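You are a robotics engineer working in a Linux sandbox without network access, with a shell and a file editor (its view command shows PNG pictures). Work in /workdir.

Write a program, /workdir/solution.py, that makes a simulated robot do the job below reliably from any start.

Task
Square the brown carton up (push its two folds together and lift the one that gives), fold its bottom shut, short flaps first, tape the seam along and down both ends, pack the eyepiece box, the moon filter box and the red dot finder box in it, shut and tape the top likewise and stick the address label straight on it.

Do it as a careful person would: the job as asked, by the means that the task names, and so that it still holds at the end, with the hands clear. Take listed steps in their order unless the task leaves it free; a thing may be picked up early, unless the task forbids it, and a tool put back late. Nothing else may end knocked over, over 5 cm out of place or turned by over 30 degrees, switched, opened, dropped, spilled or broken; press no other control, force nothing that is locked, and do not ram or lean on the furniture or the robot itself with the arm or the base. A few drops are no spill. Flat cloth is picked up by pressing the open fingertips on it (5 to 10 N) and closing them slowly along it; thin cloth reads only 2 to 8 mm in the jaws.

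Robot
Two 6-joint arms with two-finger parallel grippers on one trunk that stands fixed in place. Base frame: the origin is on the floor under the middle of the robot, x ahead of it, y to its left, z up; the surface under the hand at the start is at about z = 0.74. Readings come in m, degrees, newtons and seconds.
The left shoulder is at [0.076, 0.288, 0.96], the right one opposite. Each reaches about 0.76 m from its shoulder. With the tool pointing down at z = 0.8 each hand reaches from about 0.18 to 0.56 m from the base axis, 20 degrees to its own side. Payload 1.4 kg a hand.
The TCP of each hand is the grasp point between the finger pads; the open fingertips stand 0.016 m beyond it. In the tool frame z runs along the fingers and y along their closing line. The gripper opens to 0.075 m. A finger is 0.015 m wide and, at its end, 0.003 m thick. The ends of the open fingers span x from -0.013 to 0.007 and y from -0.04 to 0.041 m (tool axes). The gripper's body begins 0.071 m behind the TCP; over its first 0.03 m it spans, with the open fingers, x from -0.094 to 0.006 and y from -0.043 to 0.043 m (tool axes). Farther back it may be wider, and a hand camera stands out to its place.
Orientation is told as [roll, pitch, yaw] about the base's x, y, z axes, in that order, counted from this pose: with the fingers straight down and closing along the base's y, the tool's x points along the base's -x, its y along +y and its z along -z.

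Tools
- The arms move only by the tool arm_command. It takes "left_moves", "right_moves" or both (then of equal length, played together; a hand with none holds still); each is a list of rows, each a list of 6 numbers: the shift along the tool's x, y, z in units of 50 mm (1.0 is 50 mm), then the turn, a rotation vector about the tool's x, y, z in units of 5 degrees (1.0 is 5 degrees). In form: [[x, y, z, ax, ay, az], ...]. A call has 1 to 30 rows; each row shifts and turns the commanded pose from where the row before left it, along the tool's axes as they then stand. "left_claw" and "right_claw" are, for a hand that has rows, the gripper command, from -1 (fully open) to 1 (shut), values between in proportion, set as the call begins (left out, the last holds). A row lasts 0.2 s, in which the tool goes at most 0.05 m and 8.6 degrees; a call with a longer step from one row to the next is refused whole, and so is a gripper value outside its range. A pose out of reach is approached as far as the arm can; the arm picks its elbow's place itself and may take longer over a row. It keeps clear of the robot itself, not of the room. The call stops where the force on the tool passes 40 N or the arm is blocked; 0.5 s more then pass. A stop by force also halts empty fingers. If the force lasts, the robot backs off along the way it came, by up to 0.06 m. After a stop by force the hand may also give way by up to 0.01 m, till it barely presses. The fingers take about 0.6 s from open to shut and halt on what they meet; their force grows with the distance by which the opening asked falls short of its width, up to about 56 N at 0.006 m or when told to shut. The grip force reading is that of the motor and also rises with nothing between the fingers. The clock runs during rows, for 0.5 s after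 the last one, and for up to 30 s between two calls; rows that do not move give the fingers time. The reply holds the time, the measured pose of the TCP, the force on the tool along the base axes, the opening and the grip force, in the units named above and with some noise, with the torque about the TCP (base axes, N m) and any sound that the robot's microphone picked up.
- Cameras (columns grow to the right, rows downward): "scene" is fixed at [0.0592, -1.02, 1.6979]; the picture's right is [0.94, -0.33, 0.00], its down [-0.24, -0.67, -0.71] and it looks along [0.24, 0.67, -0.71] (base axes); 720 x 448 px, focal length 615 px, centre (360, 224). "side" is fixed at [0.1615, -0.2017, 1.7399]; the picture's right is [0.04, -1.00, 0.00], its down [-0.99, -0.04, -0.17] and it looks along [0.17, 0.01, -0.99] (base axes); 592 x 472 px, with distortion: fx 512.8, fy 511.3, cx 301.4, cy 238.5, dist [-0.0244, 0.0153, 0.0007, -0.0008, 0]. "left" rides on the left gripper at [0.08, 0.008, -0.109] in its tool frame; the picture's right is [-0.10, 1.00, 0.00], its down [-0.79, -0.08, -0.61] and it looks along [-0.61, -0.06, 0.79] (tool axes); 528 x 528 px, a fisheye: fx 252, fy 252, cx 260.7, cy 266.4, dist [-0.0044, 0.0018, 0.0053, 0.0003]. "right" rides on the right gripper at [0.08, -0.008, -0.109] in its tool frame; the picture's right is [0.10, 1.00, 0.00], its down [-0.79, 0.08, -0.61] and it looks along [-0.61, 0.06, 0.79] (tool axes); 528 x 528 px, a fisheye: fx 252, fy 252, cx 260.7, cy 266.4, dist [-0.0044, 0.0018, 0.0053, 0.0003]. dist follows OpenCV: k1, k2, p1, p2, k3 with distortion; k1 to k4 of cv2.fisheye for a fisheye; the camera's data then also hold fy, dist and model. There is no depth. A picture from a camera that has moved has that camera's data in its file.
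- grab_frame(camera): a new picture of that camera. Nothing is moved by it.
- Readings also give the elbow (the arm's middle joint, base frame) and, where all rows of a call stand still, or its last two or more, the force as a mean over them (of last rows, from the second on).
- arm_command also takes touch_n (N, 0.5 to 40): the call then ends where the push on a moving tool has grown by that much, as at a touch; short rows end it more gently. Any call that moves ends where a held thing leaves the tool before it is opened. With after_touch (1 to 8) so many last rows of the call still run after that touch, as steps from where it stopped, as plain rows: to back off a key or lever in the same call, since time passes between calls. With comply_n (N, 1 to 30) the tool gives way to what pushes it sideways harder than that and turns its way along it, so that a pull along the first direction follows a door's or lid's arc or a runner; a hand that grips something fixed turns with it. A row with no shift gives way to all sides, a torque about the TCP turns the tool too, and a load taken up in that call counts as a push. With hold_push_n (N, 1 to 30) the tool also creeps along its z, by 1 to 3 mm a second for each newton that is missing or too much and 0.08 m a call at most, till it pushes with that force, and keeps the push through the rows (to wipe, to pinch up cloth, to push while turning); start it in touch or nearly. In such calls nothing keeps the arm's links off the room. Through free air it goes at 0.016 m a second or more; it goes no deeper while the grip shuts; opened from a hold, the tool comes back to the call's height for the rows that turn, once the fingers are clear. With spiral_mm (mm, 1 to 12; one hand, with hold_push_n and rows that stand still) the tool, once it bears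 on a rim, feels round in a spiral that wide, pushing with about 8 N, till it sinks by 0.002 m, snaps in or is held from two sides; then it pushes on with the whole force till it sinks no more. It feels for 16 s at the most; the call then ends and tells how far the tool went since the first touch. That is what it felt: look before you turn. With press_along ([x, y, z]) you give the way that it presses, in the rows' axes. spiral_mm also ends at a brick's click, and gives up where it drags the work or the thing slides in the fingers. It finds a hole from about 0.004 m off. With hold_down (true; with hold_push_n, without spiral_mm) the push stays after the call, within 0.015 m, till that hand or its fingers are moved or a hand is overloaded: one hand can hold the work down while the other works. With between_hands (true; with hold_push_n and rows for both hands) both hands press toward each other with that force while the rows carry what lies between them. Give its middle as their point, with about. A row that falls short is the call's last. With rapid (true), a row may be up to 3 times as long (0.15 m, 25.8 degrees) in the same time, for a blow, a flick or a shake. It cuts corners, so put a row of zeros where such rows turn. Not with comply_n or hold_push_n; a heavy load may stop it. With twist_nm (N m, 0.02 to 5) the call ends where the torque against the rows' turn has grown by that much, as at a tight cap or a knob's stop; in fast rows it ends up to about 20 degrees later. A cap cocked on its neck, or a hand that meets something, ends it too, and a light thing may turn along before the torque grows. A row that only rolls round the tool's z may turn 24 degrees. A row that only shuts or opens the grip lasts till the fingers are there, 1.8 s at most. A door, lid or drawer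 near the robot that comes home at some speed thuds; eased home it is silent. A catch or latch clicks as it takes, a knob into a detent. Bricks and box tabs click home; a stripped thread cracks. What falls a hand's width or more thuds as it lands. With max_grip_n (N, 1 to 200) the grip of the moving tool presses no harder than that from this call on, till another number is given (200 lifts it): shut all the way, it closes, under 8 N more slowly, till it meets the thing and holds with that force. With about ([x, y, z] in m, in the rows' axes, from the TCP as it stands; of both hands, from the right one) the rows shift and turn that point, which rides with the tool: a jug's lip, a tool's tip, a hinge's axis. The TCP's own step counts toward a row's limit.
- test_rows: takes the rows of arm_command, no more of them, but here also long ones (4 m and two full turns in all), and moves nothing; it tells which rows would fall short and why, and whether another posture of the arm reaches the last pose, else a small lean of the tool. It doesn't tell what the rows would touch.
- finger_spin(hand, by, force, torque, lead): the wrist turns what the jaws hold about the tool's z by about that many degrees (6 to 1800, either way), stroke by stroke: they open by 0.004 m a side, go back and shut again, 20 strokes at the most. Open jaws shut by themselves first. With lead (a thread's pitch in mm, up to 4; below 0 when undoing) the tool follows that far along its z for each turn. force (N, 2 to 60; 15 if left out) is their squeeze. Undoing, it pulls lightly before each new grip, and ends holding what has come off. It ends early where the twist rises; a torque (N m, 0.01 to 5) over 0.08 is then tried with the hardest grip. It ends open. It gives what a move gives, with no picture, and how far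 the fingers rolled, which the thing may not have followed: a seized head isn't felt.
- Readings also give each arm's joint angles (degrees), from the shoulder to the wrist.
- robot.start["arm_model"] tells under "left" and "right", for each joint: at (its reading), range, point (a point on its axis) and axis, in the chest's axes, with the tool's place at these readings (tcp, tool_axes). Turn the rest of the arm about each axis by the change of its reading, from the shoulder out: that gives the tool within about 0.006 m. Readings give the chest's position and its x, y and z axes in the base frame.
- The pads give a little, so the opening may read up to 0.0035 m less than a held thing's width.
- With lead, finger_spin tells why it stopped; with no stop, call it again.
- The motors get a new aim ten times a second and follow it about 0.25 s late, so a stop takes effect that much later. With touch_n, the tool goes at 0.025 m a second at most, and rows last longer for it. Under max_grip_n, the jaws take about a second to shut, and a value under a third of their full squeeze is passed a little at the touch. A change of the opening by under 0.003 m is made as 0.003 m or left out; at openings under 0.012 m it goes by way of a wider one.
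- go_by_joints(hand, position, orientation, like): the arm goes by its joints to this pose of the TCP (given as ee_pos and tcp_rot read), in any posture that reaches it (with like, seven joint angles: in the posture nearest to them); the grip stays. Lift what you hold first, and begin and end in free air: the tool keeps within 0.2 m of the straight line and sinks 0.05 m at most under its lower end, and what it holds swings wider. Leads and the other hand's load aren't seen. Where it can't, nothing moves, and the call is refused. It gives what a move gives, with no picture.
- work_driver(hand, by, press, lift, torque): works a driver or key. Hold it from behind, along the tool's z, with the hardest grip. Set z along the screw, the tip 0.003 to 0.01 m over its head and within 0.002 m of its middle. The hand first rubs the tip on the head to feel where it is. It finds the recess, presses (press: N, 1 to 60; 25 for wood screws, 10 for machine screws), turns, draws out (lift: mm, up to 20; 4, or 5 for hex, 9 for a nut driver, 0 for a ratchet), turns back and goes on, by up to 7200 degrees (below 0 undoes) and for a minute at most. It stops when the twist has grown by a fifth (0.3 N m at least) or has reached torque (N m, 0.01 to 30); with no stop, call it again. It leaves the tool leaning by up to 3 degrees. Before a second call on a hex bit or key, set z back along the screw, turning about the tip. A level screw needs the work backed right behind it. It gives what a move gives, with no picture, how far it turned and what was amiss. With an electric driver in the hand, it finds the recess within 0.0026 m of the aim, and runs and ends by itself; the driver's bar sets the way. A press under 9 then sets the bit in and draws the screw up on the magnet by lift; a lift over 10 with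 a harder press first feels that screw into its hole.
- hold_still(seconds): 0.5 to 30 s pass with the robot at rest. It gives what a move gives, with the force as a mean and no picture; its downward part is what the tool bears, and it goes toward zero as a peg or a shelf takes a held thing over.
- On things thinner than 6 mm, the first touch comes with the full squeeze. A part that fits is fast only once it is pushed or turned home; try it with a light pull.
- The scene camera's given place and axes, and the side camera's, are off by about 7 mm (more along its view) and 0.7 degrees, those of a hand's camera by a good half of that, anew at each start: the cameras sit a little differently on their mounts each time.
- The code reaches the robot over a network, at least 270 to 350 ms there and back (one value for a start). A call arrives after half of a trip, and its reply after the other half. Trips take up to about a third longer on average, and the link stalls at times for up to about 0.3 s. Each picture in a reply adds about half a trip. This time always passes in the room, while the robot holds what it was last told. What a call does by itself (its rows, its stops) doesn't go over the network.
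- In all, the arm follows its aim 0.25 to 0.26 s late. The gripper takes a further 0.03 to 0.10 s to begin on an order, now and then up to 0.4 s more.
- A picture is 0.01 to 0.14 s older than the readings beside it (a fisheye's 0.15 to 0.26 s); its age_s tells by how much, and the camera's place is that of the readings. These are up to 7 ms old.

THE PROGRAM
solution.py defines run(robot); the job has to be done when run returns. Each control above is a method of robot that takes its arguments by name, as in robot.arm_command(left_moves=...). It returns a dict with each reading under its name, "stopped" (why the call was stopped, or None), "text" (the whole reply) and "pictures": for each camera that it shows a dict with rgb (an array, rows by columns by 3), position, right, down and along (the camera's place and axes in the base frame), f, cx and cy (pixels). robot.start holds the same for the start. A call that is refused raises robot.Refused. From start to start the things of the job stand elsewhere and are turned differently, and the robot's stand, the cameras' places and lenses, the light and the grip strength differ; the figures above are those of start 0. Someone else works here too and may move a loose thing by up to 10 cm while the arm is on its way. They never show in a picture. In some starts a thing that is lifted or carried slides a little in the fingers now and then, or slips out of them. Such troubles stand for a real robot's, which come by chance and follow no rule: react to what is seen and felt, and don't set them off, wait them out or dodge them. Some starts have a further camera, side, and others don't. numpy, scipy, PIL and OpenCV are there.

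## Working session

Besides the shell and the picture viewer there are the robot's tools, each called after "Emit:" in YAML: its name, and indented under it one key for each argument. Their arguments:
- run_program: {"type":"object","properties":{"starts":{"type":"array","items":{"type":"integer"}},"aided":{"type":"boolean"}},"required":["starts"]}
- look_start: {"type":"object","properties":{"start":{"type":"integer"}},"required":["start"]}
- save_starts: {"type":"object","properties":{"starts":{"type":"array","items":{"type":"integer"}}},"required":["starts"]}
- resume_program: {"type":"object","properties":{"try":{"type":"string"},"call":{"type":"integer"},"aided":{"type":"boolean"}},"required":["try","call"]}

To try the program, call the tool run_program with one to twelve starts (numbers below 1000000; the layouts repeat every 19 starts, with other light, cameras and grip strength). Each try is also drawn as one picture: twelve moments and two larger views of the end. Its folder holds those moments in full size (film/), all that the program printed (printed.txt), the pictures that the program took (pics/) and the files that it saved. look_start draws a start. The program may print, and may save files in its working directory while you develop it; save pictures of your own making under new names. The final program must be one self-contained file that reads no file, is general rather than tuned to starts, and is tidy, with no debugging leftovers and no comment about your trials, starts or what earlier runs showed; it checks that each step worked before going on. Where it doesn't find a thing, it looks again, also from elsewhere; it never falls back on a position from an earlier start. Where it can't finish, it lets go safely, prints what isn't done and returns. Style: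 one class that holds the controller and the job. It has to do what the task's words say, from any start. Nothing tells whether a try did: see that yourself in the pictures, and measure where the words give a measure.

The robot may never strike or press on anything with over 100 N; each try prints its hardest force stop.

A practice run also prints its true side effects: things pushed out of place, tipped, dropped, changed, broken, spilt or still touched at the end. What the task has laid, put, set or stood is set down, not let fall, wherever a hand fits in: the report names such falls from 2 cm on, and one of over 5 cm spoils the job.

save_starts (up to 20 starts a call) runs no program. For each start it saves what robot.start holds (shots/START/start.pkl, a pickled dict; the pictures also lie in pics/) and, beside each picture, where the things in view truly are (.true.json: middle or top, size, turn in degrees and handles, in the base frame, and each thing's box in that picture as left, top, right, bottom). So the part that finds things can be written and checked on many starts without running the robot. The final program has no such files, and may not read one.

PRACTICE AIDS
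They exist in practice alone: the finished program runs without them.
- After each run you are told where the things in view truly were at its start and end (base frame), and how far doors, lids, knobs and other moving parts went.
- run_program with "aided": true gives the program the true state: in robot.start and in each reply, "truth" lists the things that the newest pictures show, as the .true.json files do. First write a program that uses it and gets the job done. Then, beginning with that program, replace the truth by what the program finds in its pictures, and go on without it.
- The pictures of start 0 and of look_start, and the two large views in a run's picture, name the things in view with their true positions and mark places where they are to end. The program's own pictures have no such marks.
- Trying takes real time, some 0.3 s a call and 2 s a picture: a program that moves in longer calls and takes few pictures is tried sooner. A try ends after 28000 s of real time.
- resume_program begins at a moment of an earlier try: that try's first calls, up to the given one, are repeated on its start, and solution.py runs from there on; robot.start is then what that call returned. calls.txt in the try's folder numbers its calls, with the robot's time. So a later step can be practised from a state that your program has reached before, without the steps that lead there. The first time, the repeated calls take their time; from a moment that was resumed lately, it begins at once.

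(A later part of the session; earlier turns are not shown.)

Emit:
run_program:
  starts: [151,152,153,155,157,158,159,162,163,166,167,169]
  aided: true

```text
start 151: the program ran to its end; ended at 1069 s after 576 calls; force stops 1, the hardest at 40 N; side effects: none; picture: runs/080_start151/film.png
truly, at the start (base frame, m): brown carton middle [0.328, -0.139, 0.742], turned -64.0 degrees; eyepiece box middle [0.271, 0.162, 0.771], turned 39.0 degrees; brown carton inside top [0.289, -0.159, 0.818], turned -64.0 degrees; moon filter box middle [0.326, 0.206, 0.761], turned 39.0 degrees; red dot finder box middle [0.381, 0.25, 0.769], turned 39.0 degrees; address label middle [0.493, 0.209, 0.815], turned -94.0 degrees; goods board middle [0.326, 0.206, 0.744], turned 39.0 degrees; brown carton left wall middle [0.315, -0.112, 0.748], turned to 2.0 degrees (shut 90.0, open 0.0); brown carton left bottom flap middle [0.239, -0.15, 0.748], turned to 0.0 degrees (shut 90.0, open 0.0); brown carton front bottom flap middle [0.249, -0.179, 0.742], turned to 0.0 degrees (shut 90.0, open 0.0); label feeder middle [0.519, 0.208, 0.777], turned -94.0 degrees; brown carton left top flap middle [0.391, -0.075, 0.748], turned to 0.0 degrees (shut 90.0, open 0.0); brown carton front top flap middle [0.408, -0.1, 0.742], turned to 0.0 degrees (shut 90.0, open 0.0); brown carton back wall middle [0.395, -0.274, 0.751], turned to 178.0 degrees (shut 90.0, open 0.0); brown carton back bottom flap middle [0.316, -0.313, 0.751], turned to 0.0 degrees (shut 90.0, open 0.0); brown carton back top flap middle [0.475, -0.234, 0.751], turned to 0.0 degrees (shut 90.0, open 0.0)
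truly, at the end (base frame, m): brown carton middle [0.428, -0.062, 0.792], turned -60.0 degrees; eyepiece box middle [0.382, -0.079, 0.765], turned -61.0 degrees; brown carton inside top [0.362, -0.101, 0.748], turned -60.0 degrees; moon filter box middle [0.429, -0.124, 0.76], turned -59.0 degrees; red dot finder box middle [0.376, -0.086, 0.807], turned -59.0 degrees; address label middle [0.381, -0.076, 0.845], turned -151.0 degrees; goods board middle [0.326, 0.206, 0.744], turned 39.0 degrees; red tape gun middle [0.409, -0.493, 0.769], turned 0.0 degrees; label feeder middle [0.519, 0.208, 0.777], turned -94.0 degrees; brown carton right top flap middle [0.397, -0.159, 0.839], turned to 90.0 degrees (shut 90.0, open 0.0); brown carton right wall middle [0.416, -0.193, 0.792], turned to 90.8 degrees (shut 90.0, open 0.0); brown carton back top flap middle [0.328, -0.119, 0.843], turned to 90.1 degrees (shut 90.0, open 0.0); brown carton left top flap middle [0.326, -0.042, 0.839], turned to 90.1 degrees (shut 90.0, open 0.0); brown carton left wall middle [0.307, -0.008, 0.792], turned to 90.8 degrees (shut 90.0, open 0.0); brown carton back wall middle [0.295, -0.138, 0.792], turned to 89.2 degrees (shut 90.0, open 0.0); brown carton front top flap middle [0.396, -0.082, 0.843], turned to 90.3 degrees (shut 90.0, open 0.0)
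truly, parts that move: brown carton left wall turns from 90 (shut) to 0 (open) degrees: 2 at the start, 2 to 134.2 on the way, 90.8 at the end; brown carton left bottom flap turns from 90 (shut) to 0 (open) degrees: 0 at the start, 0 to 152.2 on the way, 89.7 at the end; brown carton front bottom flap turns from 90 (shut) to 0 (open) degrees: 0 at the start, -5 to 90.4 on the way, 90 at the end; brown carton left top flap turns from 90 (shut) to 0 (open) degrees: 0 at the start, -1.5 to 149.4 on the way, 90.1 at the end; brown carton front top flap turns from 90 (shut) to 0 (open) degrees: 0 at the start, -2.8 to 90.3 on the way, 90.3 at the end; brown carton back wall turns from 90 (shut) to 0 (open) degrees: 178 at the start, 45.8 to 178 on the way, 89.2 at the end; brown carton back bottom flap turns from 90 (shut) to 0 (open) degrees: 0 at the start, -5.7 to 90.3 on the way, 90 at the end; brown carton back top flap turns from 90 (shut) to 0 (open) degrees: 0 at the start, -1.2 to 90.3 on the way, 90.1 at the end
  label sc0.74 skew -0.3 at 13,-30,53 true skew -1.0 z844,846
stage 17 calls 576 cpu 126 wall 1272

start 152: the program ran to its end; ended at 571 s after 280 calls; force stops 0; side effects: none; picture: runs/080_start152/film.png
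truly, at the start (base frame, m): brown carton middle [0.328, -0.199, 0.742], turned -67.0 degrees; eyepiece box middle [0.395, 0.116, 0.771], turned -128.0 degrees; brown carton inside top [0.287, -0.217, 0.818], turned -67.0 degrees; moon filter box middle [0.352, 0.061, 0.761], turned -128.0 degrees; red dot finder box middle [0.309, 0.006, 0.769], turned -128.0 degrees; address label middle [0.515, 0.108, 0.815], turned -92.0 degrees; goods board middle [0.352, 0.061, 0.744], turned -128.0 degrees; brown carton left bottom flap middle [0.238, -0.206, 0.748], turned to 0.0 degrees (shut 90.0, open 0.0); brown carton front bottom flap middle [0.246, -0.235, 0.742], turned to 0.0 degrees (shut 90.0, open 0.0); brown carton left wall middle [0.316, -0.172, 0.748], turned to 2.0 degrees (shut 90.0, open 0.0); brown carton left top flap middle [0.394, -0.138, 0.748], turned to 0.0 degrees (shut 90.0, open 0.0); brown carton back bottom flap middle [0.306, -0.372, 0.751], turned to 0.0 degrees (shut 90.0, open 0.0); brown carton back wall middle [0.388, -0.337, 0.751], turned to 178.0 degrees (shut 90.0, open 0.0); brown carton right bottom flap middle [0.322, -0.398, 0.744], turned to -0.0 degrees (shut 90.0, open 0.0); brown carton front top flap middle [0.409, -0.164, 0.742], turned to 0.0 degrees (shut 90.0, open 0.0); brown carton back top flap middle [0.469, -0.302, 0.751], turned to 0.0 degrees (shut 90.0, open 0.0)
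truly, at the end (base frame, m): brown carton middle [0.327, -0.254, 0.866], turned -55.0 degrees; eyepiece box middle [0.395, 0.116, 0.771], turned -128.0 degrees; brown carton inside top [0.39, -0.21, 0.911], turned -55.0 degrees; moon filter box middle [0.352, 0.061, 0.761], turned -128.0 degrees; red dot finder box middle [0.309, 0.006, 0.769], turned -128.0 degrees; address label middle [0.515, 0.108, 0.815], turned -92.0 degrees; brown carton left bottom flap middle [0.35, -0.157, 0.913], turned to 90.0 degrees (shut 90.0, open 0.0); brown carton front bottom flap middle [0.358, -0.232, 0.917], turned to 90.3 degrees (shut 90.0, open 0.0); brown carton back bottom flap middle [0.424, -0.192, 0.917], turned to 90.0 degrees (shut 90.0, open 0.0); brown carton left wall middle [0.329, -0.125, 0.866], turned to 87.9 degrees (shut 90.0, open 0.0); brown carton right bottom flap middle [0.432, -0.267, 0.913], turned to 90.0 degrees (shut 90.0, open 0.0); brown carton back wall middle [0.455, -0.17, 0.866], turned to 92.1 degrees (shut 90.0, open 0.0); brown carton right wall middle [0.453, -0.299, 0.866], turned to 87.9 degrees (shut 90.0, open 0.0); brown carton left top flap middle [0.329, -0.125, 0.782], turned to -0.0 degrees (shut 90.0, open 0.0); brown carton back top flap middle [0.455, -0.17, 0.778], turned to 0.0 degrees (shut 90.0, open 0.0); brown carton front top flap middle [0.328, -0.254, 0.778], turned to 2.1 degrees (shut 90.0, open 0.0)
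truly, parts that move: brown carton left bottom flap turns from 90 (shut) to 0 (open) degrees: 0 at the start, 0 to 149.2 on the way, 90 at the end; brown carton front bottom flap turns from 90 (shut) to 0 (open) degrees: 0 at the start, -3.1 to 90.3 on the way, 90.3 at the end; brown carton left wall turns from 90 (shut) to 0 (open) degrees: 2 at the start, 2 to 135 on the way, 87.9 at the end; brown carton left top flap turns from 90 (shut) to 0 (open) degrees: 0 at the start, 0 to 0 on the way, -0 at the end; brown carton back bottom flap turns from 90 (shut) to 0 (open) degrees: 0 at the start, -6.1 to 90 on the way, 90 at the end; brown carton back wall turns from 90 (shut) to 0 (open) degrees: 178 at the start, 45 to 178 on the way, 92.1 at the end; brown carton right bottom flap turns from 90 (shut) to 0 (open) degrees: -0 at the start, -0 to 144.7 on the way, 90 at the end; brown carton front top flap turns from 90 (shut) to 0 (open) degrees: 0 at the start, -0.2 to 2.7 on the way, 2.1 at the end
Trying to lay it down: there is no place where the hands can get at the work.
   at 249
Trying to lay it down: there is no place where the hands can get at the work.
   at 254
Trying to lay it down: there is no place where the hands can get at the work.
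   at 259
Trying to lay it down: there is no place where the hands can get at the work.
   at 264
Trying to lay it down: there is no place where the hands can get at the work.
   at 269
Trying to lay it down: there is no place where the hands can get at the work.
   at 274
Trying to lay it down: there is no place where the hands can get at the work.
   at 279
UNFINISHED 6 lay it down
stage 5 calls 280 cpu 129 wall 855

start 153: the program ran to its end; ended at 670 s after 342 calls; force stops 0; side effects: none; picture: runs/080_start153/film.png
truly, at the start (base frame, m): brown carton middle [0.409, -0.209, 0.742], turned -77.0 degrees; eyepiece box middle [0.487, 0.023, 0.771], turned 121.0 degrees; brown carton inside top [0.366, -0.219, 0.818], turned -77.0 degrees; moon filter box middle [0.451, 0.083, 0.761], turned 121.0 degrees; red dot finder box middle [0.415, 0.143, 0.769], turned 121.0 degrees; address label middle [0.626, 0.132, 0.815], turned -101.0 degrees; goods board middle [0.451, 0.083, 0.744], turned 121.0 degrees; brown carton left bottom flap middle [0.32, -0.199, 0.748], turned to 0.0 degrees (shut 90.0, open 0.0); brown carton front bottom flap middle [0.323, -0.229, 0.742], turned to 0.0 degrees (shut 90.0, open 0.0); brown carton left wall middle [0.403, -0.18, 0.748], turned to 2.0 degrees (shut 90.0, open 0.0); brown carton back bottom flap middle [0.356, -0.375, 0.751], turned to 0.0 degrees (shut 90.0, open 0.0); brown carton left top flap middle [0.485, -0.161, 0.748], turned to 0.0 degrees (shut 90.0, open 0.0); brown carton front top flap middle [0.496, -0.19, 0.742], turned to 0.0 degrees (shut 90.0, open 0.0); brown carton back wall middle [0.443, -0.356, 0.751], turned to 178.0 degrees (shut 90.0, open 0.0); brown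 carton right bottom flap middle [0.366, -0.404, 0.744], turned to -0.0 degrees (shut 90.0, open 0.0); label feeder middle [0.651, 0.127, 0.777], turned -101.0 degrees
truly, at the end (base frame, m): brown carton middle [0.344, -0.24, 0.866], turned -58.0 degrees; eyepiece box middle [0.486, 0.028, 0.771], turned 119.0 degrees; brown carton inside top [0.409, -0.199, 0.911], turned -58.0 degrees; moon filter box middle [0.451, 0.083, 0.761], turned 121.0 degrees; red dot finder box middle [0.415, 0.143, 0.769], turned 121.0 degrees; address label middle [0.626, 0.132, 0.815], turned -101.0 degrees; brown carton left bottom flap middle [0.373, -0.143, 0.913], turned to 90.0 degrees (shut 90.0, open 0.0); brown carton back bottom flap middle [0.443, -0.181, 0.917], turned to 90.3 degrees (shut 90.0, open 0.0); brown carton front bottom flap middle [0.376, -0.219, 0.917], turned to 90.3 degrees (shut 90.0, open 0.0); brown carton left wall middle [0.353, -0.11, 0.866], turned to 88.6 degrees (shut 90.0, open 0.0); brown carton back wall middle [0.476, -0.161, 0.866], turned to 91.4 degrees (shut 90.0, open 0.0); brown carton right bottom flap middle [0.447, -0.258, 0.913], turned to 90.0 degrees (shut 90.0, open 0.0); brown carton left top flap middle [0.353, -0.11, 0.782], turned to 0.0 degrees (shut 90.0, open 0.0); brown carton right wall middle [0.466, -0.291, 0.866], turned to 88.6 degrees (shut 90.0, open 0.0); brown carton back top flap middle [0.476, -0.161, 0.778], turned to 0.4 degrees (shut 90.0, open 0.0); goods board middle [0.451, 0.083, 0.744], turned 121.0 degrees
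truly, parts that move: brown carton left bottom flap turns from 90 (shut) to 0 (open) degrees: 0 at the start, -0.3 to 146.5 on the way, 90 at the end; brown carton front bottom flap turns from 90 (shut) to 0 (open) degrees: 0 at the start, -4.5 to 90.3 on the way, 90.3 at the end; brown carton left wall turns from 90 (shut) to 0 (open) degrees: 2 at the start, 2 to 135 on the way, 88.6 at the end; brown carton back bottom flap turns from 90 (shut) to 0 (open) degrees: 0 at the start, -5.7 to 90.3 on the way, 90.3 at the end; brown carton left top flap turns from 90 (shut) to 0 (open) degrees: 0 at the start, 0 to 0 on the way, 0 at the end; brown carton front top flap turns from 90 (shut) to 0 (open) degrees: 0 at the start, 0 to 2.9 on the way, 1.7 at the end; brown carton back wall turns from 90 (shut) to 0 (open) degrees: 178 at the start, 45 to 178 on the way, 91.4 at the end; brown carton right bottom flap turns from 90 (shut) to 0 (open) degrees: -0 at the start, -0 to 146.9 on the way, 90 at the end
Trying to fold the long bottom flaps: a flap is not folded far enough.
   at 187
Trying to lay it down: there is no place where the hands can get at the work.
   at 311
Trying to lay it down: there is no place where the hands can get at the work.
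   at 316
Trying to lay it down: there is no place where the hands can get at the work.
   at 321
Trying to lay it down: there is no place where the hands can get at the work.
   at 326
Trying to lay it down: there is no place where the hands can get at the work.
   at 331
Trying to lay it down: there is no place where the hands can get at the work.
   at 336
Trying to lay it down: there is no place where the hands can get at the work.
   at 341
UNFINISHED 6 lay it down
stage 5 calls 342 cpu 129 wall 1031

start 155: the program ran to its end; ended at 1168 s after 611 calls; force stops 0; side effects: none; picture: runs/080_start155/film.png
truly, at the start (base frame, m): brown carton middle [0.39, -0.07, 0.742], turned -90.0 degrees; eyepiece box middle [0.329, 0.115, 0.771], turned 93.0 degrees; brown carton inside top [0.345, -0.07, 0.818], turned -90.0 degrees; moon filter box middle [0.325, 0.185, 0.761], turned 93.0 degrees; red dot finder box middle [0.321, 0.255, 0.769], turned 93.0 degrees; address label middle [0.514, 0.21, 0.815], turned -90.0 degrees; goods board middle [0.325, 0.185, 0.744], turned 93.0 degrees; brown carton left bottom flap middle [0.305, -0.04, 0.748], turned to 0.0 degrees (shut 90.0, open 0.0); label feeder middle [0.54, 0.21, 0.777], turned -90.0 degrees; brown carton front bottom flap middle [0.301, -0.07, 0.742], turned to 0.0 degrees (shut 90.0, open 0.0); brown carton left wall middle [0.39, -0.04, 0.748], turned to 2.0 degrees (shut 90.0, open 0.0); brown carton back bottom flap middle [0.301, -0.22, 0.751], turned to 0.0 degrees (shut 90.0, open 0.0); brown carton left top flap middle [0.475, -0.04, 0.748], turned to 0.0 degrees (shut 90.0, open 0.0); brown carton right bottom flap middle [0.305, -0.25, 0.744], turned to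 -0.0 degrees (shut 90.0, open 0.0); brown carton back wall middle [0.39, -0.22, 0.751], turned to 178.0 degrees (shut 90.0, open 0.0); brown carton front top flap middle [0.479, -0.07, 0.742], turned to 0.0 degrees (shut 90.0, open 0.0)
truly, at the end (base frame, m): brown carton middle [0.462, -0.078, 0.792], turned -47.0 degrees; eyepiece box middle [0.413, -0.11, 0.765], turned -48.0 degrees; brown carton inside top [0.405, -0.13, 0.748], turned -47.0 degrees; moon filter box middle [0.465, -0.145, 0.76], turned -49.0 degrees; red dot finder box middle [0.408, -0.119, 0.807], turned -45.0 degrees; address label middle [0.383, -0.145, 0.845], turned -138.0 degrees; red tape gun middle [0.41, -0.389, 0.769], turned 1.0 degrees; goods board middle [0.325, 0.185, 0.744], turned 93.0 degrees; brown carton back top flap middle [0.375, -0.155, 0.843], turned to 90.3 degrees (shut 90.0, open 0.0); brown carton right top flap middle [0.451, -0.179, 0.839], turned to 90.7 degrees (shut 90.0, open 0.0); brown carton back wall middle [0.347, -0.18, 0.792], turned to 89.1 degrees (shut 90.0, open 0.0); brown carton right wall middle [0.476, -0.208, 0.792], turned to 90.9 degrees (shut 90.0, open 0.0); label feeder middle [0.54, 0.21, 0.777], turned -90.0 degrees; brown carton front top flap middle [0.433, -0.104, 0.843], turned to 90.3 degrees (shut 90.0, open 0.0); brown carton left top flap middle [0.357, -0.079, 0.837], turned to 93.3 degrees (shut 90.0, open 0.0); brown carton back bottom flap middle [0.375, -0.155, 0.742], turned to 90.0 degrees (shut 90.0, open 0.0)
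truly, parts that move: brown carton left bottom flap turns from 90 (shut) to 0 (open) degrees: 0 at the start, -0.1 to 149.3 on the way, 89.7 at the end; brown carton front bottom flap turns from 90 (shut) to 0 (open) degrees: 0 at the start, -3.4 to 90.3 on the way, 90 at the end; brown carton left wall turns from 90 (shut) to 0 (open) degrees: 2 at the start, 2 to 135 on the way, 90.9 at the end; brown carton back bottom flap turns from 90 (shut) to 0 (open) degrees: 0 at the start, -9.2 to 90.4 on the way, 90 at the end; brown carton left top flap turns from 90 (shut) to 0 (open) degrees: 0 at the start, 0 to 155 on the way, 93.3 at the end; brown carton right bottom flap turns from 90 (shut) to 0 (open) degrees: -0 at the start, -0 to 150.1 on the way, 89.7 at the end; brown carton back wall turns from 90 (shut) to 0 (open) degrees: 178 at the start, 45 to 178 on the way, 89.1 at the end; brown carton front top flap turns from 90 (shut) to 0 (open) degrees: 0 at the start, -2.9 to 90.4 on the way, 90.3 at the end
  label sc0.92 skew -0.7 at 2,27,53 true skew -1.0 z844,845
stage 17 calls 611 cpu 151 wall 1513

start 157: the program ran to its end; ended at 1004 s after 562 calls; force stops 0; side effects: none; picture: runs/080_start157/film.png
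truly, at the start (base frame, m): brown carton middle [0.406, -0.152, 0.742], turned -72.0 degrees; eyepiece box middle [0.453, 0.121, 0.771], turned 122.0 degrees; brown carton inside top [0.363, -0.166, 0.819], turned -72.0 degrees; moon filter box middle [0.416, 0.18, 0.761], turned 122.0 degrees; red dot finder box middle [0.379, 0.239, 0.769], turned 122.0 degrees; address label middle [0.59, 0.117, 0.815], turned -75.0 degrees; brown carton left bottom flap middle [0.316, -0.15, 0.748], turned to 0.0 degrees (shut 90.0, open 0.0); brown carton front bottom flap middle [0.321, -0.179, 0.742], turned to -0.0 degrees (shut 90.0, open 0.0); brown carton left wall middle [0.396, -0.123, 0.748], turned to 2.0 degrees (shut 90.0, open 0.0); goods board middle [0.416, 0.18, 0.744], turned 122.0 degrees; brown carton left top flap middle [0.477, -0.097, 0.748], turned to 0.0 degrees (shut 90.0, open 0.0); brown carton back bottom flap middle [0.368, -0.322, 0.751], turned to 0.0 degrees (shut 90.0, open 0.0); brown carton front top flap middle [0.49, -0.125, 0.742], turned to -0.0 degrees (shut 90.0, open 0.0); brown carton back wall middle [0.452, -0.295, 0.751], turned to 178.0 degrees (shut 90.0, open 0.0); brown carton right bottom flap middle [0.381, -0.349, 0.744], turned to -0.0 degrees (shut 90.0, open 0.0); brown carton right wall middle [0.461, -0.323, 0.744], turned to 2.0 degrees (shut 90.0, open 0.0)
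truly, at the end (base frame, m): brown carton middle [0.438, -0.057, 0.792], turned -53.0 degrees; eyepiece box middle [0.394, -0.088, 0.765], turned -54.0 degrees; brown carton inside top [0.376, -0.103, 0.748], turned -53.0 degrees; moon filter box middle [0.443, -0.124, 0.76], turned -54.0 degrees; red dot finder box middle [0.393, -0.092, 0.807], turned -52.0 degrees; address label middle [0.353, -0.117, 0.845], turned -143.0 degrees; goods board middle [0.416, 0.18, 0.744], turned 122.0 degrees; red tape gun middle [0.453, -0.508, 0.769], turned 8.0 degrees; brown carton right top flap middle [0.418, -0.16, 0.839], turned to 89.9 degrees (shut 90.0, open 0.0); brown carton back top flap middle [0.347, -0.129, 0.843], turned to 90.2 degrees (shut 90.0, open 0.0); brown carton right wall middle [0.441, -0.19, 0.792], turned to 88.5 degrees (shut 90.0, open 0.0); brown carton back wall middle [0.317, -0.152, 0.792], turned to 91.5 degrees (shut 90.0, open 0.0); brown carton left top flap middle [0.337, -0.049, 0.838], turned to 91.3 degrees (shut 90.0, open 0.0); brown carton left wall middle [0.313, -0.019, 0.792], turned to 88.5 degrees (shut 90.0, open 0.0); brown carton front top flap middle [0.407, -0.08, 0.843], turned to 90.2 degrees (shut 90.0, open 0.0); brown carton back bottom flap middle [0.347, -0.129, 0.742], turned to 90.0 degrees (shut 90.0, open 0.0)
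truly, parts that move: brown carton left bottom flap turns from 90 (shut) to 0 (open) degrees: 0 at the start, 0 to 148 on the way, 89.7 at the end; brown carton front bottom flap turns from 90 (shut) to 0 (open) degrees: -0 at the start, -4.4 to 90.3 on the way, 90 at the end; brown carton left wall turns from 90 (shut) to 0 (open) degrees: 2 at the start, 2 to 135 on the way, 88.5 at the end; brown carton left top flap turns from 90 (shut) to 0 (open) degrees: 0 at the start, 0 to 151.6 on the way, 91.3 at the end; brown carton back bottom flap turns from 90 (shut) to 0 (open) degrees: 0 at the start, -6.2 to 90.3 on the way, 90 at the end; brown carton front top flap turns from 90 (shut) to 0 (open) degrees: -0 at the start, -3 to 90.3 on the way, 90.2 at the end; brown carton back wall turns from 90 (shut) to 0 (open) degrees: 178 at the start, 45 to 178 on the way, 91.5 at the end; brown carton right bottom flap turns from 90 (shut) to 0 (open) degrees: -0 at the start, -0 to 145.7 on the way, 89.7 at the end
  label sc0.91 skew 0.7 at 5,25,53 true skew 0.0 z845,845
stage 17 calls 562 cpu 121 wall 1327

start 158: the program ran to its end; ended at 1182 s after 611 calls; force stops 0; side effects: none; picture: runs/080_start158/film.png
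truly, at the start (base frame, m): brown carton middle [0.39, -0.17, 0.742], turned -90.0 degrees; eyepiece box middle [0.384, 0.072, 0.771], turned 167.0 degrees; brown carton inside top [0.345, -0.17, 0.818], turned -90.0 degrees; moon filter box middle [0.316, 0.088, 0.761], turned 167.0 degrees; red dot finder box middle [0.248, 0.104, 0.769], turned 167.0 degrees; address label middle [0.514, 0.11, 0.815], turned -90.0 degrees; goods board middle [0.316, 0.088, 0.744], turned 167.0 degrees; brown carton back wall middle [0.39, -0.32, 0.751], turned to 178.0 degrees (shut 90.0, open 0.0); brown carton back bottom flap middle [0.301, -0.32, 0.751], turned to 0.0 degrees (shut 90.0, open 0.0); brown carton front bottom flap middle [0.301, -0.17, 0.742], turned to 0.0 degrees (shut 90.0, open 0.0); brown carton left wall middle [0.39, -0.14, 0.748], turned to 2.0 degrees (shut 90.0, open 0.0); brown carton left bottom flap middle [0.305, -0.14, 0.748], turned to 0.0 degrees (shut 90.0, open 0.0); brown carton right wall middle [0.39, -0.35, 0.744], turned to 2.0 degrees (shut 90.0, open 0.0); brown carton right bottom flap middle [0.305, -0.35, 0.744], turned to -0.0 degrees (shut 90.0, open 0.0); brown carton back top flap middle [0.479, -0.32, 0.751], turned to 0.0 degrees (shut 90.0, open 0.0); brown carton front top flap middle [0.479, -0.17, 0.742], turned to 0.0 degrees (shut 90.0, open 0.0)
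truly, at the end (base frame, m): brown carton middle [0.446, -0.123, 0.792], turned -51.0 degrees; eyepiece box middle [0.396, -0.151, 0.765], turned -51.0 degrees; brown carton inside top [0.386, -0.171, 0.748], turned -51.0 degrees; moon filter box middle [0.45, -0.187, 0.76], turned 129.0 degrees; red dot finder box middle [0.392, -0.157, 0.807], turned -50.0 degrees; address label middle [0.395, -0.155, 0.845], turned -142.0 degrees; brown carton back top flap middle [0.353, -0.192, 0.843], turned to 90.1 degrees (shut 90.0, open 0.0); brown carton right top flap middle [0.429, -0.222, 0.839], turned to 90.0 degrees (shut 90.0, open 0.0); red tape gun middle [0.404, -0.49, 0.769], turned 0.0 degrees; brown carton back wall middle [0.323, -0.216, 0.792], turned to 88.0 degrees (shut 90.0, open 0.0); brown carton right wall middle [0.452, -0.252, 0.792], turned to 92.0 degrees (shut 90.0, open 0.0); brown carton front top flap middle [0.416, -0.147, 0.843], turned to 90.3 degrees (shut 90.0, open 0.0); goods board middle [0.316, 0.088, 0.744], turned 167.0 degrees; brown carton left top flap middle [0.34, -0.117, 0.837], turned to 93.3 degrees (shut 90.0, open 0.0); brown carton back bottom flap middle [0.353, -0.192, 0.742], turned to 90.0 degrees (shut 90.0, open 0.0); label feeder middle [0.54, 0.11, 0.777], turned -90.0 degrees
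truly, parts that move: brown carton back wall turns from 90 (shut) to 0 (open) degrees: 178 at the start, 45 to 178 on the way, 88 at the end; brown carton back bottom flap turns from 90 (shut) to 0 (open) degrees: 0 at the start, -10 to 90.4 on the way, 90 at the end; brown carton front bottom flap turns from 90 (shut) to 0 (open) degrees: 0 at the start, -1.5 to 90.4 on the way, 90 at the end; brown carton left wall turns from 90 (shut) to 0 (open) degrees: 2 at the start, 2 to 135 on the way, 92 at the end; brown carton left bottom flap turns from 90 (shut) to 0 (open) degrees: 0 at the start, 0 to 151.3 on the way, 89.7 at the end; brown carton right wall turns from 90 (shut) to 0 (open) degrees: 2 at the start, 2 to 135 on the way, 92 at the end; brown carton right bottom flap turns from 90 (shut) to 0 (open) degrees: -0 at the start, -0 to 148.5 on the way, 89.7 at the end; brown carton back top flap turns from 90 (shut) to 0 (open) degrees: 0 at the start, -0.6 to 90.4 on the way, 90.1 at the end
  label sc0.92 skew -0.5 at 4,-17,53 true skew -1.0 z845,846
stage 17 calls 611 cpu 162 wall 1453

start 159: the program ran to its end; ended at 1149 s after 602 calls; force stops 0; side effects: none; picture: runs/080_start159/film.png
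truly, at the start (base frame, m): brown carton middle [0.497, -0.099, 0.742], turned -75.0 degrees; eyepiece box middle [0.462, 0.297, 0.771], turned -101.0 degrees; brown carton inside top [0.454, -0.11, 0.818], turned -75.0 degrees; moon filter box middle [0.449, 0.228, 0.761], turned -101.0 degrees; red dot finder box middle [0.436, 0.159, 0.769], turned -101.0 degrees; address label middle [0.611, 0.139, 0.815], turned -60.0 degrees; brown carton left bottom flap middle [0.407, -0.092, 0.748], turned to 0.0 degrees (shut 90.0, open 0.0); brown carton front bottom flap middle [0.411, -0.122, 0.742], turned to 0.0 degrees (shut 90.0, open 0.0); goods board middle [0.449, 0.228, 0.744], turned -101.0 degrees; brown carton back bottom flap middle [0.449, -0.267, 0.751], turned to 0.0 degrees (shut 90.0, open 0.0); brown carton left wall middle [0.489, -0.07, 0.748], turned to 2.0 degrees (shut 90.0, open 0.0); brown carton right bottom flap middle [0.461, -0.295, 0.744], turned to -0.0 degrees (shut 90.0, open 0.0); brown carton back wall middle [0.535, -0.244, 0.751], turned to 178.0 degrees (shut 90.0, open 0.0); brown carton right wall middle [0.543, -0.273, 0.744], turned to 2.0 degrees (shut 90.0, open 0.0); brown carton left top flap middle [0.571, -0.048, 0.748], turned to 0.0 degrees (shut 90.0, open 0.0); brown carton front top flap middle [0.583, -0.076, 0.742], turned to 0.0 degrees (shut 90.0, open 0.0)
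truly, at the end (base frame, m): brown carton middle [0.531, -0.08, 0.792], turned -48.0 degrees; eyepiece box middle [0.489, -0.114, 0.765], turned 131.0 degrees; brown carton inside top [0.473, -0.131, 0.748], turned -48.0 degrees; moon filter box middle [0.547, -0.148, 0.76], turned 132.0 degrees; red dot finder box middle [0.483, -0.119, 0.807], turned 133.0 degrees; address label middle [0.449, -0.144, 0.845], turned -138.0 degrees; goods board middle [0.449, 0.228, 0.744], turned -101.0 degrees; brown carton back top flap middle [0.448, -0.161, 0.843], turned to 90.2 degrees (shut 90.0, open 0.0); brown carton back wall middle [0.42, -0.187, 0.792], turned to 92.2 degrees (shut 90.0, open 0.0); brown carton right top flap middle [0.52, -0.185, 0.839], turned to 90.0 degrees (shut 90.0, open 0.0); brown carton right wall middle [0.546, -0.213, 0.792], turned to 87.8 degrees (shut 90.0, open 0.0); red tape gun middle [0.564, -0.516, 0.769], turned -2.0 degrees; brown carton left top flap middle [0.43, -0.081, 0.836], turned to 94.6 degrees (shut 90.0, open 0.0); brown carton front top flap middle [0.502, -0.106, 0.843], turned to 90.3 degrees (shut 90.0, open 0.0); brown carton back bottom flap middle [0.448, -0.161, 0.742], turned to 90.0 degrees (shut 90.0, open 0.0); brown carton left wall middle [0.404, -0.054, 0.792], turned to 87.8 degrees (shut 90.0, open 0.0)
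truly, parts that move: brown carton left bottom flap turns from 90 (shut) to 0 (open) degrees: 0 at the start, -0.1 to 152.8 on the way, 89.7 at the end; brown carton front bottom flap turns from 90 (shut) to 0 (open) degrees: 0 at the start, -3 to 90.4 on the way, 90 at the end; brown carton back bottom flap turns from 90 (shut) to 0 (open) degrees: 0 at the start, -6.2 to 90.3 on the way, 90 at the end; brown carton left wall turns from 90 (shut) to 0 (open) degrees: 2 at the start, 2 to 135 on the way, 87.8 at the end; brown carton right bottom flap turns from 90 (shut) to 0 (open) degrees: -0 at the start, -0 to 144.3 on the way, 89.7 at the end; brown carton back wall turns from 90 (shut) to 0 (open) degrees: 178 at the start, 45 to 178 on the way, 92.2 at the end; brown carton right wall turns from 90 (shut) to 0 (open) degrees: 2 at the start, 2 to 135 on the way, 87.8 at the end; brown carton left top flap turns from 90 (shut) to 0 (open) degrees: 0 at the start, 0 to 156.6 on the way, 94.6 at the end
  label sc0.92 skew -0.1 at 8,26,53 true skew 0.0 z845,846
stage 17 calls 602 cpu 163 wall 1411

start 162: the program ran to its end; ended at 1167 s after 617 calls; force stops 0; side effects: none; picture: runs/080_start162/film.png
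truly, at the start (base frame, m): eyepiece box middle [0.35, 0.173, 0.771], turned -86.0 degrees; brown carton inside top [0.445, -0.143, 0.818], turned -97.0 degrees; moon filter box middle [0.355, 0.103, 0.761], turned -86.0 degrees; red dot finder box middle [0.36, 0.033, 0.769], turned -86.0 degrees; address label middle [0.564, 0.11, 0.815], turned -90.0 degrees; brown carton front bottom flap middle [0.401, -0.138, 0.742], turned to 0.0 degrees (shut 90.0, open 0.0); brown carton left bottom flap middle [0.409, -0.108, 0.748], turned to 0.0 degrees (shut 90.0, open 0.0); brown carton back bottom flap middle [0.383, -0.286, 0.751], turned to 0.0 degrees (shut 90.0, open 0.0); goods board middle [0.355, 0.103, 0.744], turned -86.0 degrees; brown carton right bottom flap middle [0.383, -0.317, 0.744], turned to -0.0 degrees (shut 90.0, open 0.0); brown carton left wall middle [0.493, -0.119, 0.748], turned to 2.0 degrees (shut 90.0, open 0.0); brown carton back wall middle [0.471, -0.298, 0.751], turned to 178.0 degrees (shut 90.0, open 0.0); brown carton right wall middle [0.467, -0.328, 0.744], turned to 2.0 degrees (shut 90.0, open 0.0); brown carton left top flap middle [0.578, -0.13, 0.748], turned to 0.0 degrees (shut 90.0, open 0.0); brown carton front top flap middle [0.578, -0.16, 0.742], turned to 0.0 degrees (shut 90.0, open 0.0); brown carton back top flap middle [0.559, -0.309, 0.751], turned to 0.0 degrees (shut 90.0, open 0.0)
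truly, at the end (base frame, m): brown carton middle [0.487, -0.131, 0.792], turned -54.0 degrees; eyepiece box middle [0.44, -0.157, 0.765], turned 129.0 degrees; brown carton inside top [0.425, -0.176, 0.748], turned -54.0 degrees; moon filter box middle [0.488, -0.195, 0.76], turned 127.0 degrees; red dot finder box middle [0.432, -0.167, 0.807], turned 125.0 degrees; address label middle [0.402, -0.185, 0.845], turned -146.0 degrees; brown carton back top flap middle [0.397, -0.204, 0.843], turned to 90.2 degrees (shut 90.0, open 0.0); brown carton right top flap middle [0.466, -0.235, 0.839], turned to 89.9 degrees (shut 90.0, open 0.0); brown carton back wall middle [0.367, -0.227, 0.792], turned to 92.6 degrees (shut 90.0, open 0.0); brown carton right wall middle [0.49, -0.265, 0.792], turned to 87.4 degrees (shut 90.0, open 0.0); red tape gun middle [0.469, -0.488, 0.769], turned -1.0 degrees; goods board middle [0.355, 0.103, 0.744], turned -86.0 degrees; brown carton front top flap middle [0.456, -0.153, 0.843], turned to 90.2 degrees (shut 90.0, open 0.0); brown carton left top flap middle [0.387, -0.122, 0.836], turned to 94.3 degrees (shut 90.0, open 0.0); brown carton back bottom flap middle [0.397, -0.204, 0.742], turned to 90.0 degrees (shut 90.0, open 0.0); brown carton left wall middle [0.363, -0.093, 0.792], turned to 87.4 degrees (shut 90.0, open 0.0)
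truly, parts that move: brown carton front bottom flap turns from 90 (shut) to 0 (open) degrees: 0 at the start, -2.3 to 90.4 on the way, 90 at the end; brown carton left bottom flap turns from 90 (shut) to 0 (open) degrees: 0 at the start, 0 to 156 on the way, 91 at the end; brown carton back bottom flap turns from 90 (shut) to 0 (open) degrees: 0 at the start, -9.6 to 90.3 on the way, 90 at the end; brown carton right bottom flap turns from 90 (shut) to 0 (open) degrees: -0 at the start, -0 to 142.6 on the way, 89.7 at the end; brown carton left wall turns from 90 (shut) to 0 (open) degrees: 2 at the start, 2 to 135 on the way, 87.4 at the end; brown carton back wall turns from 90 (shut) to 0 (open) degrees: 178 at the start, 45 to 178 on the way, 92.6 at the end; brown carton right wall turns from 90 (shut) to 0 (open) degrees: 2 at the start, 2 to 135 on the way, 87.4 at the end; brown carton left top flap turns from 90 (shut) to 0 (open) degrees: 0 at the start, 0 to 155.9 on the way, 94.3 at the end
  label sc0.92 skew -2.2 at 9,23,53 true skew -2.0 z845,845
stage 17 calls 617 cpu 124 wall 1468

start 163: the program ran to its end; ended at 1121 s after 586 calls; force stops 0; side effects: none; picture: runs/080_start163/film.png
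truly, at the start (base frame, m): eyepiece box middle [0.49, 0.174, 0.771], turned 156.0 degrees; brown carton inside top [0.487, -0.081, 0.818], turned -95.0 degrees; moon filter box middle [0.426, 0.203, 0.761], turned 156.0 degrees; red dot finder box middle [0.362, 0.232, 0.769], turned 156.0 degrees; address label middle [0.611, 0.18, 0.815], turned -111.0 degrees; goods board middle [0.426, 0.203, 0.744], turned 156.0 degrees; brown carton front bottom flap middle [0.443, -0.077, 0.742], turned to 0.0 degrees (shut 90.0, open 0.0); brown carton left bottom flap middle [0.449, -0.047, 0.748], turned to 0.0 degrees (shut 90.0, open 0.0); brown carton back bottom flap middle [0.431, -0.227, 0.751], turned to 0.0 degrees (shut 90.0, open 0.0); brown carton right bottom flap middle [0.432, -0.257, 0.744], turned to -0.0 degrees (shut 90.0, open 0.0); brown carton left wall middle [0.534, -0.054, 0.748], turned to 2.0 degrees (shut 90.0, open 0.0); brown carton back wall middle [0.519, -0.234, 0.751], turned to 178.0 degrees (shut 90.0, open 0.0); brown carton right wall middle [0.517, -0.264, 0.744], turned to 2.0 degrees (shut 90.0, open 0.0); label feeder middle [0.635, 0.171, 0.777], turned -111.0 degrees; brown carton left top flap middle [0.618, -0.061, 0.748], turned to 0.0 degrees (shut 90.0, open 0.0); brown carton front top flap middle [0.62, -0.091, 0.742], turned to 0.0 degrees (shut 90.0, open 0.0)
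truly, at the end (base frame, m): brown carton middle [0.499, -0.092, 0.792], turned -49.0 degrees; eyepiece box middle [0.417, -0.156, 0.765], turned -47.0 degrees; brown carton inside top [0.441, -0.142, 0.748], turned -49.0 degrees; moon filter box middle [0.44, -0.212, 0.76], turned 132.0 degrees; red dot finder box middle [0.427, -0.148, 0.807], turned 131.0 degrees; address label middle [0.421, -0.166, 0.845], turned -142.0 degrees; brown carton back top flap middle [0.415, -0.172, 0.843], turned to 90.2 degrees (shut 90.0, open 0.0); goods board middle [0.426, 0.203, 0.744], turned 156.0 degrees; brown carton back wall middle [0.386, -0.197, 0.792], turned to 92.4 degrees (shut 90.0, open 0.0); brown carton right top flap middle [0.486, -0.197, 0.839], turned to 90.3 degrees (shut 90.0, open 0.0); brown carton right wall middle [0.512, -0.225, 0.792], turned to 87.6 degrees (shut 90.0, open 0.0); red tape gun middle [0.526, -0.509, 0.769], turned -4.0 degrees; brown carton front top flap middle [0.47, -0.117, 0.843], turned to 90.3 degrees (shut 90.0, open 0.0); brown carton left top flap middle [0.399, -0.091, 0.837], turned to 93.7 degrees (shut 90.0, open 0.0); brown carton back bottom flap middle [0.415, -0.172, 0.742], turned to 90.0 degrees (shut 90.0, open 0.0); brown carton left wall middle [0.373, -0.063, 0.792], turned to 87.6 degrees (shut 90.0, open 0.0)
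truly, parts that move: brown carton front bottom flap turns from 90 (shut) to 0 (open) degrees: 0 at the start, -2.6 to 90.4 on the way, 90 at the end; brown carton left bottom flap turns from 90 (shut) to 0 (open) degrees: 0 at the start, 0 to 156.1 on the way, 90.8 at the end; brown carton back bottom flap turns from 90 (shut) to 0 (open) degrees: 0 at the start, -9.7 to 90.4 on the way, 90 at the end; brown carton right bottom flap turns from 90 (shut) to 0 (open) degrees: -0 at the start, -0 to 146.9 on the way, 89.7 at the end; brown carton left wall turns from 90 (shut) to 0 (open) degrees: 2 at the start, 2 to 135 on the way, 87.6 at the end; brown carton back wall turns from 90 (shut) to 0 (open) degrees: 178 at the start, 45 to 178 on the way, 92.4 at the end; brown carton right wall turns from 90 (shut) to 0 (open) degrees: 2 at the start, 2 to 135 on the way, 87.6 at the end; brown carton left top flap turns from 90 (shut) to 0 (open) degrees: 0 at the start, 0 to 155.1 on the way, 93.7 at the end
Trying to pack the moon filter box: the moon filter box does not show in the carton.
   at 321
  label sc0.90 skew -2.5 at -5,32,53 true skew -3.0 z844,845
stage 17 calls 586 cpu 150 wall 1302

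start 166: the program ran to its end; ended at 1193 s after 655 calls; force stops 0; side effects: none; picture: runs/080_start166/film.png
truly, at the start (base frame, m): brown carton middle [0.34, -0.12, 0.742], turned -90.0 degrees; eyepiece box middle [0.376, 0.163, 0.771], turned 178.0 degrees; brown carton inside top [0.295, -0.12, 0.818], turned -90.0 degrees; moon filter box middle [0.306, 0.165, 0.761], turned 178.0 degrees; red dot finder box middle [0.236, 0.168, 0.769], turned 178.0 degrees; address label middle [0.464, 0.16, 0.815], turned -90.0 degrees; brown carton left wall middle [0.34, -0.09, 0.748], turned to 2.0 degrees (shut 90.0, open 0.0); brown carton left bottom flap middle [0.255, -0.09, 0.748], turned to 0.0 degrees (shut 90.0, open 0.0); goods board middle [0.306, 0.165, 0.744], turned 178.0 degrees; brown carton front bottom flap middle [0.251, -0.12, 0.742], turned to 0.0 degrees (shut 90.0, open 0.0); label feeder middle [0.49, 0.16, 0.777], turned -90.0 degrees; brown carton left top flap middle [0.425, -0.09, 0.748], turned to 0.0 degrees (shut 90.0, open 0.0); brown carton front top flap middle [0.429, -0.12, 0.742], turned to 0.0 degrees (shut 90.0, open 0.0); brown carton back wall middle [0.34, -0.27, 0.751], turned to 178.0 degrees (shut 90.0, open 0.0); brown carton back bottom flap middle [0.251, -0.27, 0.751], turned to 0.0 degrees (shut 90.0, open 0.0); brown carton right wall middle [0.34, -0.3, 0.744], turned to 2.0 degrees (shut 90.0, open 0.0)
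truly, at the end (base frame, m): brown carton middle [0.413, -0.089, 0.792], turned -53.0 degrees; eyepiece box middle [0.366, -0.116, 0.765], turned -50.0 degrees; moon filter box middle [0.422, -0.153, 0.76], turned 127.0 degrees; red dot finder box middle [0.36, -0.122, 0.807], turned 128.0 degrees; address label middle [0.364, -0.127, 0.845], turned -145.0 degrees; red tape gun middle [0.36, -0.443, 0.769], turned -1.0 degrees; brown carton right top flap middle [0.394, -0.194, 0.839], turned to 89.8 degrees (shut 90.0, open 0.0); goods board middle [0.306, 0.165, 0.744], turned 178.0 degrees; brown carton back top flap middle [0.325, -0.163, 0.843], turned to 90.1 degrees (shut 90.0, open 0.0); brown carton right wall middle [0.418, -0.223, 0.792], turned to 87.4 degrees (shut 90.0, open 0.0); brown carton back wall middle [0.294, -0.186, 0.792], turned to 92.6 degrees (shut 90.0, open 0.0); label feeder middle [0.49, 0.16, 0.777], turned -90.0 degrees; brown carton front top flap middle [0.383, -0.112, 0.843], turned to 90.1 degrees (shut 90.0, open 0.0); brown carton back bottom flap middle [0.325, -0.163, 0.742], turned to 90.0 degrees (shut 90.0, open 0.0); brown carton left top flap middle [0.314, -0.082, 0.837], turned to 92.8 degrees (shut 90.0, open 0.0); brown carton left wall middle [0.29, -0.052, 0.792], turned to 87.4 degrees (shut 90.0, open 0.0)
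truly, parts that move: brown carton left wall turns from 90 (shut) to 0 (open) degrees: 2 at the start, 2 to 135 on the way, 87.4 at the end; brown carton left bottom flap turns from 90 (shut) to 0 (open) degrees: 0 at the start, 0 to 151.7 on the way, 89.7 at the end; brown carton front bottom flap turns from 90 (shut) to 0 (open) degrees: 0 at the start, -4 to 90.4 on the way, 90 at the end; brown carton left top flap turns from 90 (shut) to 0 (open) degrees: 0 at the start, -0.4 to 153.6 on the way, 92.8 at the end; brown carton front top flap turns from 90 (shut) to 0 (open) degrees: 0 at the start, -2 to 90.3 on the way, 90.1 at the end; brown carton back wall turns from 90 (shut) to 0 (open) degrees: 178 at the start, 45 to 178 on the way, 92.6 at the end; brown carton back bottom flap turns from 90 (shut) to 0 (open) degrees: 0 at the start, -9.1 to 90.3 on the way, 90 at the end; brown carton right wall turns from 90 (shut) to 0 (open) degrees: 2 at the start, 2 to 135 on the way, 87.4 at the end
  label sc0.75 skew -2.2 at 1,-11,53 true skew -2.0 z845,845
stage 17 calls 655 cpu 211 wall 1718

start 167: the program ran to its end; ended at 1282 s after 718 calls; force stops 1, the hardest at 40 N; side effects: none; picture: runs/080_start167/film.png
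truly, at the start (base frame, m): brown carton middle [0.296, -0.172, 0.742], turned -90.0 degrees; eyepiece box middle [0.279, -0.009, 0.771], turned 77.0 degrees; brown carton inside top [0.251, -0.171, 0.818], turned -90.0 degrees; moon filter box middle [0.295, 0.059, 0.761], turned 77.0 degrees; red dot finder box middle [0.31, 0.127, 0.769], turned 77.0 degrees; address label middle [0.464, 0.139, 0.815], turned -77.0 degrees; goods board middle [0.295, 0.059, 0.744], turned 77.0 degrees; brown carton left wall middle [0.296, -0.141, 0.748], turned to 2.0 degrees (shut 90.0, open 0.0); brown carton left bottom flap middle [0.211, -0.141, 0.748], turned to 0.0 degrees (shut 90.0, open 0.0); brown carton front bottom flap middle [0.207, -0.171, 0.742], turned to 0.0 degrees (shut 90.0, open 0.0); brown carton left top flap middle [0.381, -0.142, 0.748], turned to 0.0 degrees (shut 90.0, open 0.0); brown carton front top flap middle [0.385, -0.172, 0.742], turned to 0.0 degrees (shut 90.0, open 0.0); label feeder middle [0.49, 0.145, 0.777], turned -77.0 degrees; brown carton back wall middle [0.295, -0.321, 0.751], turned to 178.0 degrees (shut 90.0, open 0.0); brown carton back bottom flap middle [0.207, -0.321, 0.751], turned to 0.0 degrees (shut 90.0, open 0.0); brown carton back top flap middle [0.384, -0.322, 0.751], turned to 0.0 degrees (shut 90.0, open 0.0)
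truly, at the end (base frame, m): brown carton middle [0.456, -0.1, 0.792], turned -46.0 degrees; eyepiece box middle [0.414, -0.128, 0.765], turned -47.0 degrees; brown carton inside top [0.402, -0.153, 0.748], turned -46.0 degrees; moon filter box middle [0.467, -0.164, 0.76], turned -49.0 degrees; red dot finder box middle [0.409, -0.137, 0.807], turned -48.0 degrees; address label middle [0.378, -0.165, 0.845], turned -137.0 degrees; red tape gun middle [0.358, -0.503, 0.769], turned 7.0 degrees; brown carton back top flap middle [0.372, -0.178, 0.843], turned to 90.3 degrees (shut 90.0, open 0.0); brown carton right top flap middle [0.449, -0.201, 0.839], turned to 90.0 degrees (shut 90.0, open 0.0); brown carton back wall middle [0.344, -0.205, 0.792], turned to 88.8 degrees (shut 90.0, open 0.0); label feeder middle [0.49, 0.144, 0.777], turned -77.0 degrees; brown carton right wall middle [0.475, -0.229, 0.792], turned to 91.2 degrees (shut 90.0, open 0.0); brown carton front top flap middle [0.429, -0.126, 0.843], turned to 90.3 degrees (shut 90.0, open 0.0); goods board middle [0.294, 0.06, 0.744], turned 77.0 degrees; brown carton left top flap middle [0.352, -0.104, 0.836], turned to 94.7 degrees (shut 90.0, open 0.0); brown carton back bottom flap middle [0.372, -0.178, 0.742], turned to 90.0 degrees (shut 90.0, open 0.0)
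truly, parts that move: brown carton left wall turns from 90 (shut) to 0 (open) degrees: 2 at the start, 2 to 135 on the way, 91.2 at the end; brown carton left bottom flap turns from 90 (shut) to 0 (open) degrees: 0 at the start, -1 to 154.3 on the way, 89.7 at the end; brown carton front bottom flap turns from 90 (shut) to 0 (open) degrees: 0 at the start, -2.7 to 90.4 on the way, 90 at the end; brown carton left top flap turns from 90 (shut) to 0 (open) degrees: 0 at the start, -0.1 to 156.2 on the way, 94.7 at the end; brown carton front top flap turns from 90 (shut) to 0 (open) degrees: 0 at the start, -2.6 to 90.4 on the way, 90.3 at the end; brown carton back wall turns from 90 (shut) to 0 (open) degrees: 178 at the start, 45 to 178 on the way, 88.8 at the end; brown carton back bottom flap turns from 90 (shut) to 0 (open) degrees: 0 at the start, -9.6 to 90.5 on the way, 90 at the end; brown carton back top flap turns from 90 (shut) to 0 (open) degrees: 0 at the start, -0.7 to 90.5 on the way, 90.3 at the end
Trying to tape the bottom: the tape does not run all the way.
   at 247
Trying to pack the moon filter box: the moon filter box does not show in the carton.
   at 432
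  label sc0.81 skew -1.2 at 6,23,53 true skew -1.0 z844,845
stage 17 calls 718 cpu 121 wall 1700

start 169: the program ran to its end; ended at 1125 s after 617 calls; force stops 0; side effects: none; picture: runs/080_start169/film.png
truly, at the start (base frame, m): eyepiece box middle [0.393, 0.14, 0.771], turned -153.0 degrees; brown carton inside top [0.345, -0.17, 0.818], turned -90.0 degrees; moon filter box middle [0.331, 0.108, 0.761], turned -153.0 degrees; red dot finder box middle [0.269, 0.076, 0.769], turned -153.0 degrees; address label middle [0.514, 0.11, 0.815], turned -90.0 degrees; brown carton left wall middle [0.39, -0.14, 0.748], turned to 2.0 degrees (shut 90.0, open 0.0); brown carton left bottom flap middle [0.305, -0.14, 0.748], turned to 0.0 degrees (shut 90.0, open 0.0); brown carton front bottom flap middle [0.301, -0.17, 0.742], turned to 0.0 degrees (shut 90.0, open 0.0); brown carton left top flap middle [0.475, -0.14, 0.748], turned to 0.0 degrees (shut 90.0, open 0.0); goods board middle [0.331, 0.108, 0.744], turned -153.0 degrees; brown carton back wall middle [0.39, -0.32, 0.751], turned to 178.0 degrees (shut 90.0, open 0.0); brown carton front top flap middle [0.479, -0.17, 0.742], turned to 0.0 degrees (shut 90.0, open 0.0); brown carton back bottom flap middle [0.301, -0.32, 0.751], turned to 0.0 degrees (shut 90.0, open 0.0); brown carton right wall middle [0.39, -0.35, 0.744], turned to 2.0 degrees (shut 90.0, open 0.0); brown carton right bottom flap middle [0.305, -0.35, 0.744], turned to -0.0 degrees (shut 90.0, open 0.0); brown carton back top flap middle [0.479, -0.32, 0.751], turned to 0.0 degrees (shut 90.0, open 0.0)
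truly, at the end (base frame, m): brown carton middle [0.472, -0.075, 0.792], turned -47.0 degrees; eyepiece box middle [0.428, -0.102, 0.765], turned 132.0 degrees; brown carton inside top [0.416, -0.127, 0.748], turned -47.0 degrees; red dot finder box middle [0.424, -0.11, 0.807], turned 132.0 degrees; address label middle [0.393, -0.134, 0.845], turned -138.0 degrees; red tape gun middle [0.411, -0.49, 0.769], turned 0.0 degrees; brown carton back top flap middle [0.383, -0.148, 0.843], turned to 90.2 degrees (shut 90.0, open 0.0); brown carton right top flap middle [0.461, -0.174, 0.839], turned to 89.9 degrees (shut 90.0, open 0.0); brown carton back wall middle [0.355, -0.174, 0.792], turned to 87.7 degrees (shut 90.0, open 0.0); goods board middle [0.331, 0.108, 0.744], turned -153.0 degrees; brown carton right wall middle [0.486, -0.203, 0.792], turned to 92.3 degrees (shut 90.0, open 0.0); label feeder middle [0.54, 0.11, 0.777], turned -90.0 degrees; brown carton front top flap middle [0.444, -0.1, 0.843], turned to 90.2 degrees (shut 90.0, open 0.0); brown carton left top flap middle [0.366, -0.075, 0.839], turned to 89.9 degrees (shut 90.0, open 0.0); brown carton back bottom flap middle [0.383, -0.148, 0.742], turned to 90.0 degrees (shut 90.0, open 0.0); brown carton left wall middle [0.341, -0.046, 0.792], turned to 92.3 degrees (shut 90.0, open 0.0)
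truly, parts that move: brown carton left wall turns from 90 (shut) to 0 (open) degrees: 2 at the start, 2 to 135 on the way, 92.3 at the end; brown carton left bottom flap turns from 90 (shut) to 0 (open) degrees: 0 at the start, 0 to 149.5 on the way, 89.7 at the end; brown carton front bottom flap turns from 90 (shut) to 0 (open) degrees: 0 at the start, -2.8 to 90.3 on the way, 90 at the end; brown carton left top flap turns from 90 (shut) to 0 (open) degrees: 0 at the start, 0 to 148.7 on the way, 89.9 at the end; brown carton back wall turns from 90 (shut) to 0 (open) degrees: 178 at the start, 45 to 178 on the way, 87.7 at the end; brown carton front top flap turns from 90 (shut) to 0 (open) degrees: 0 at the start, -3.4 to 90.3 on the way, 90.2 at the end; brown carton back bottom flap turns from 90 (shut) to 0 (open) degrees: 0 at the start, -9.6 to 90.3 on the way, 90 at the end; brown carton right wall turns from 90 (shut) to 0 (open) degrees: 2 at the start, 2 to 135 on the way, 92.3 at the end
  label sc0.92 skew -0.1 at 5,21,53 true skew -1.0 z845,845
stage 17 calls 617 cpu 184 wall 1511
```

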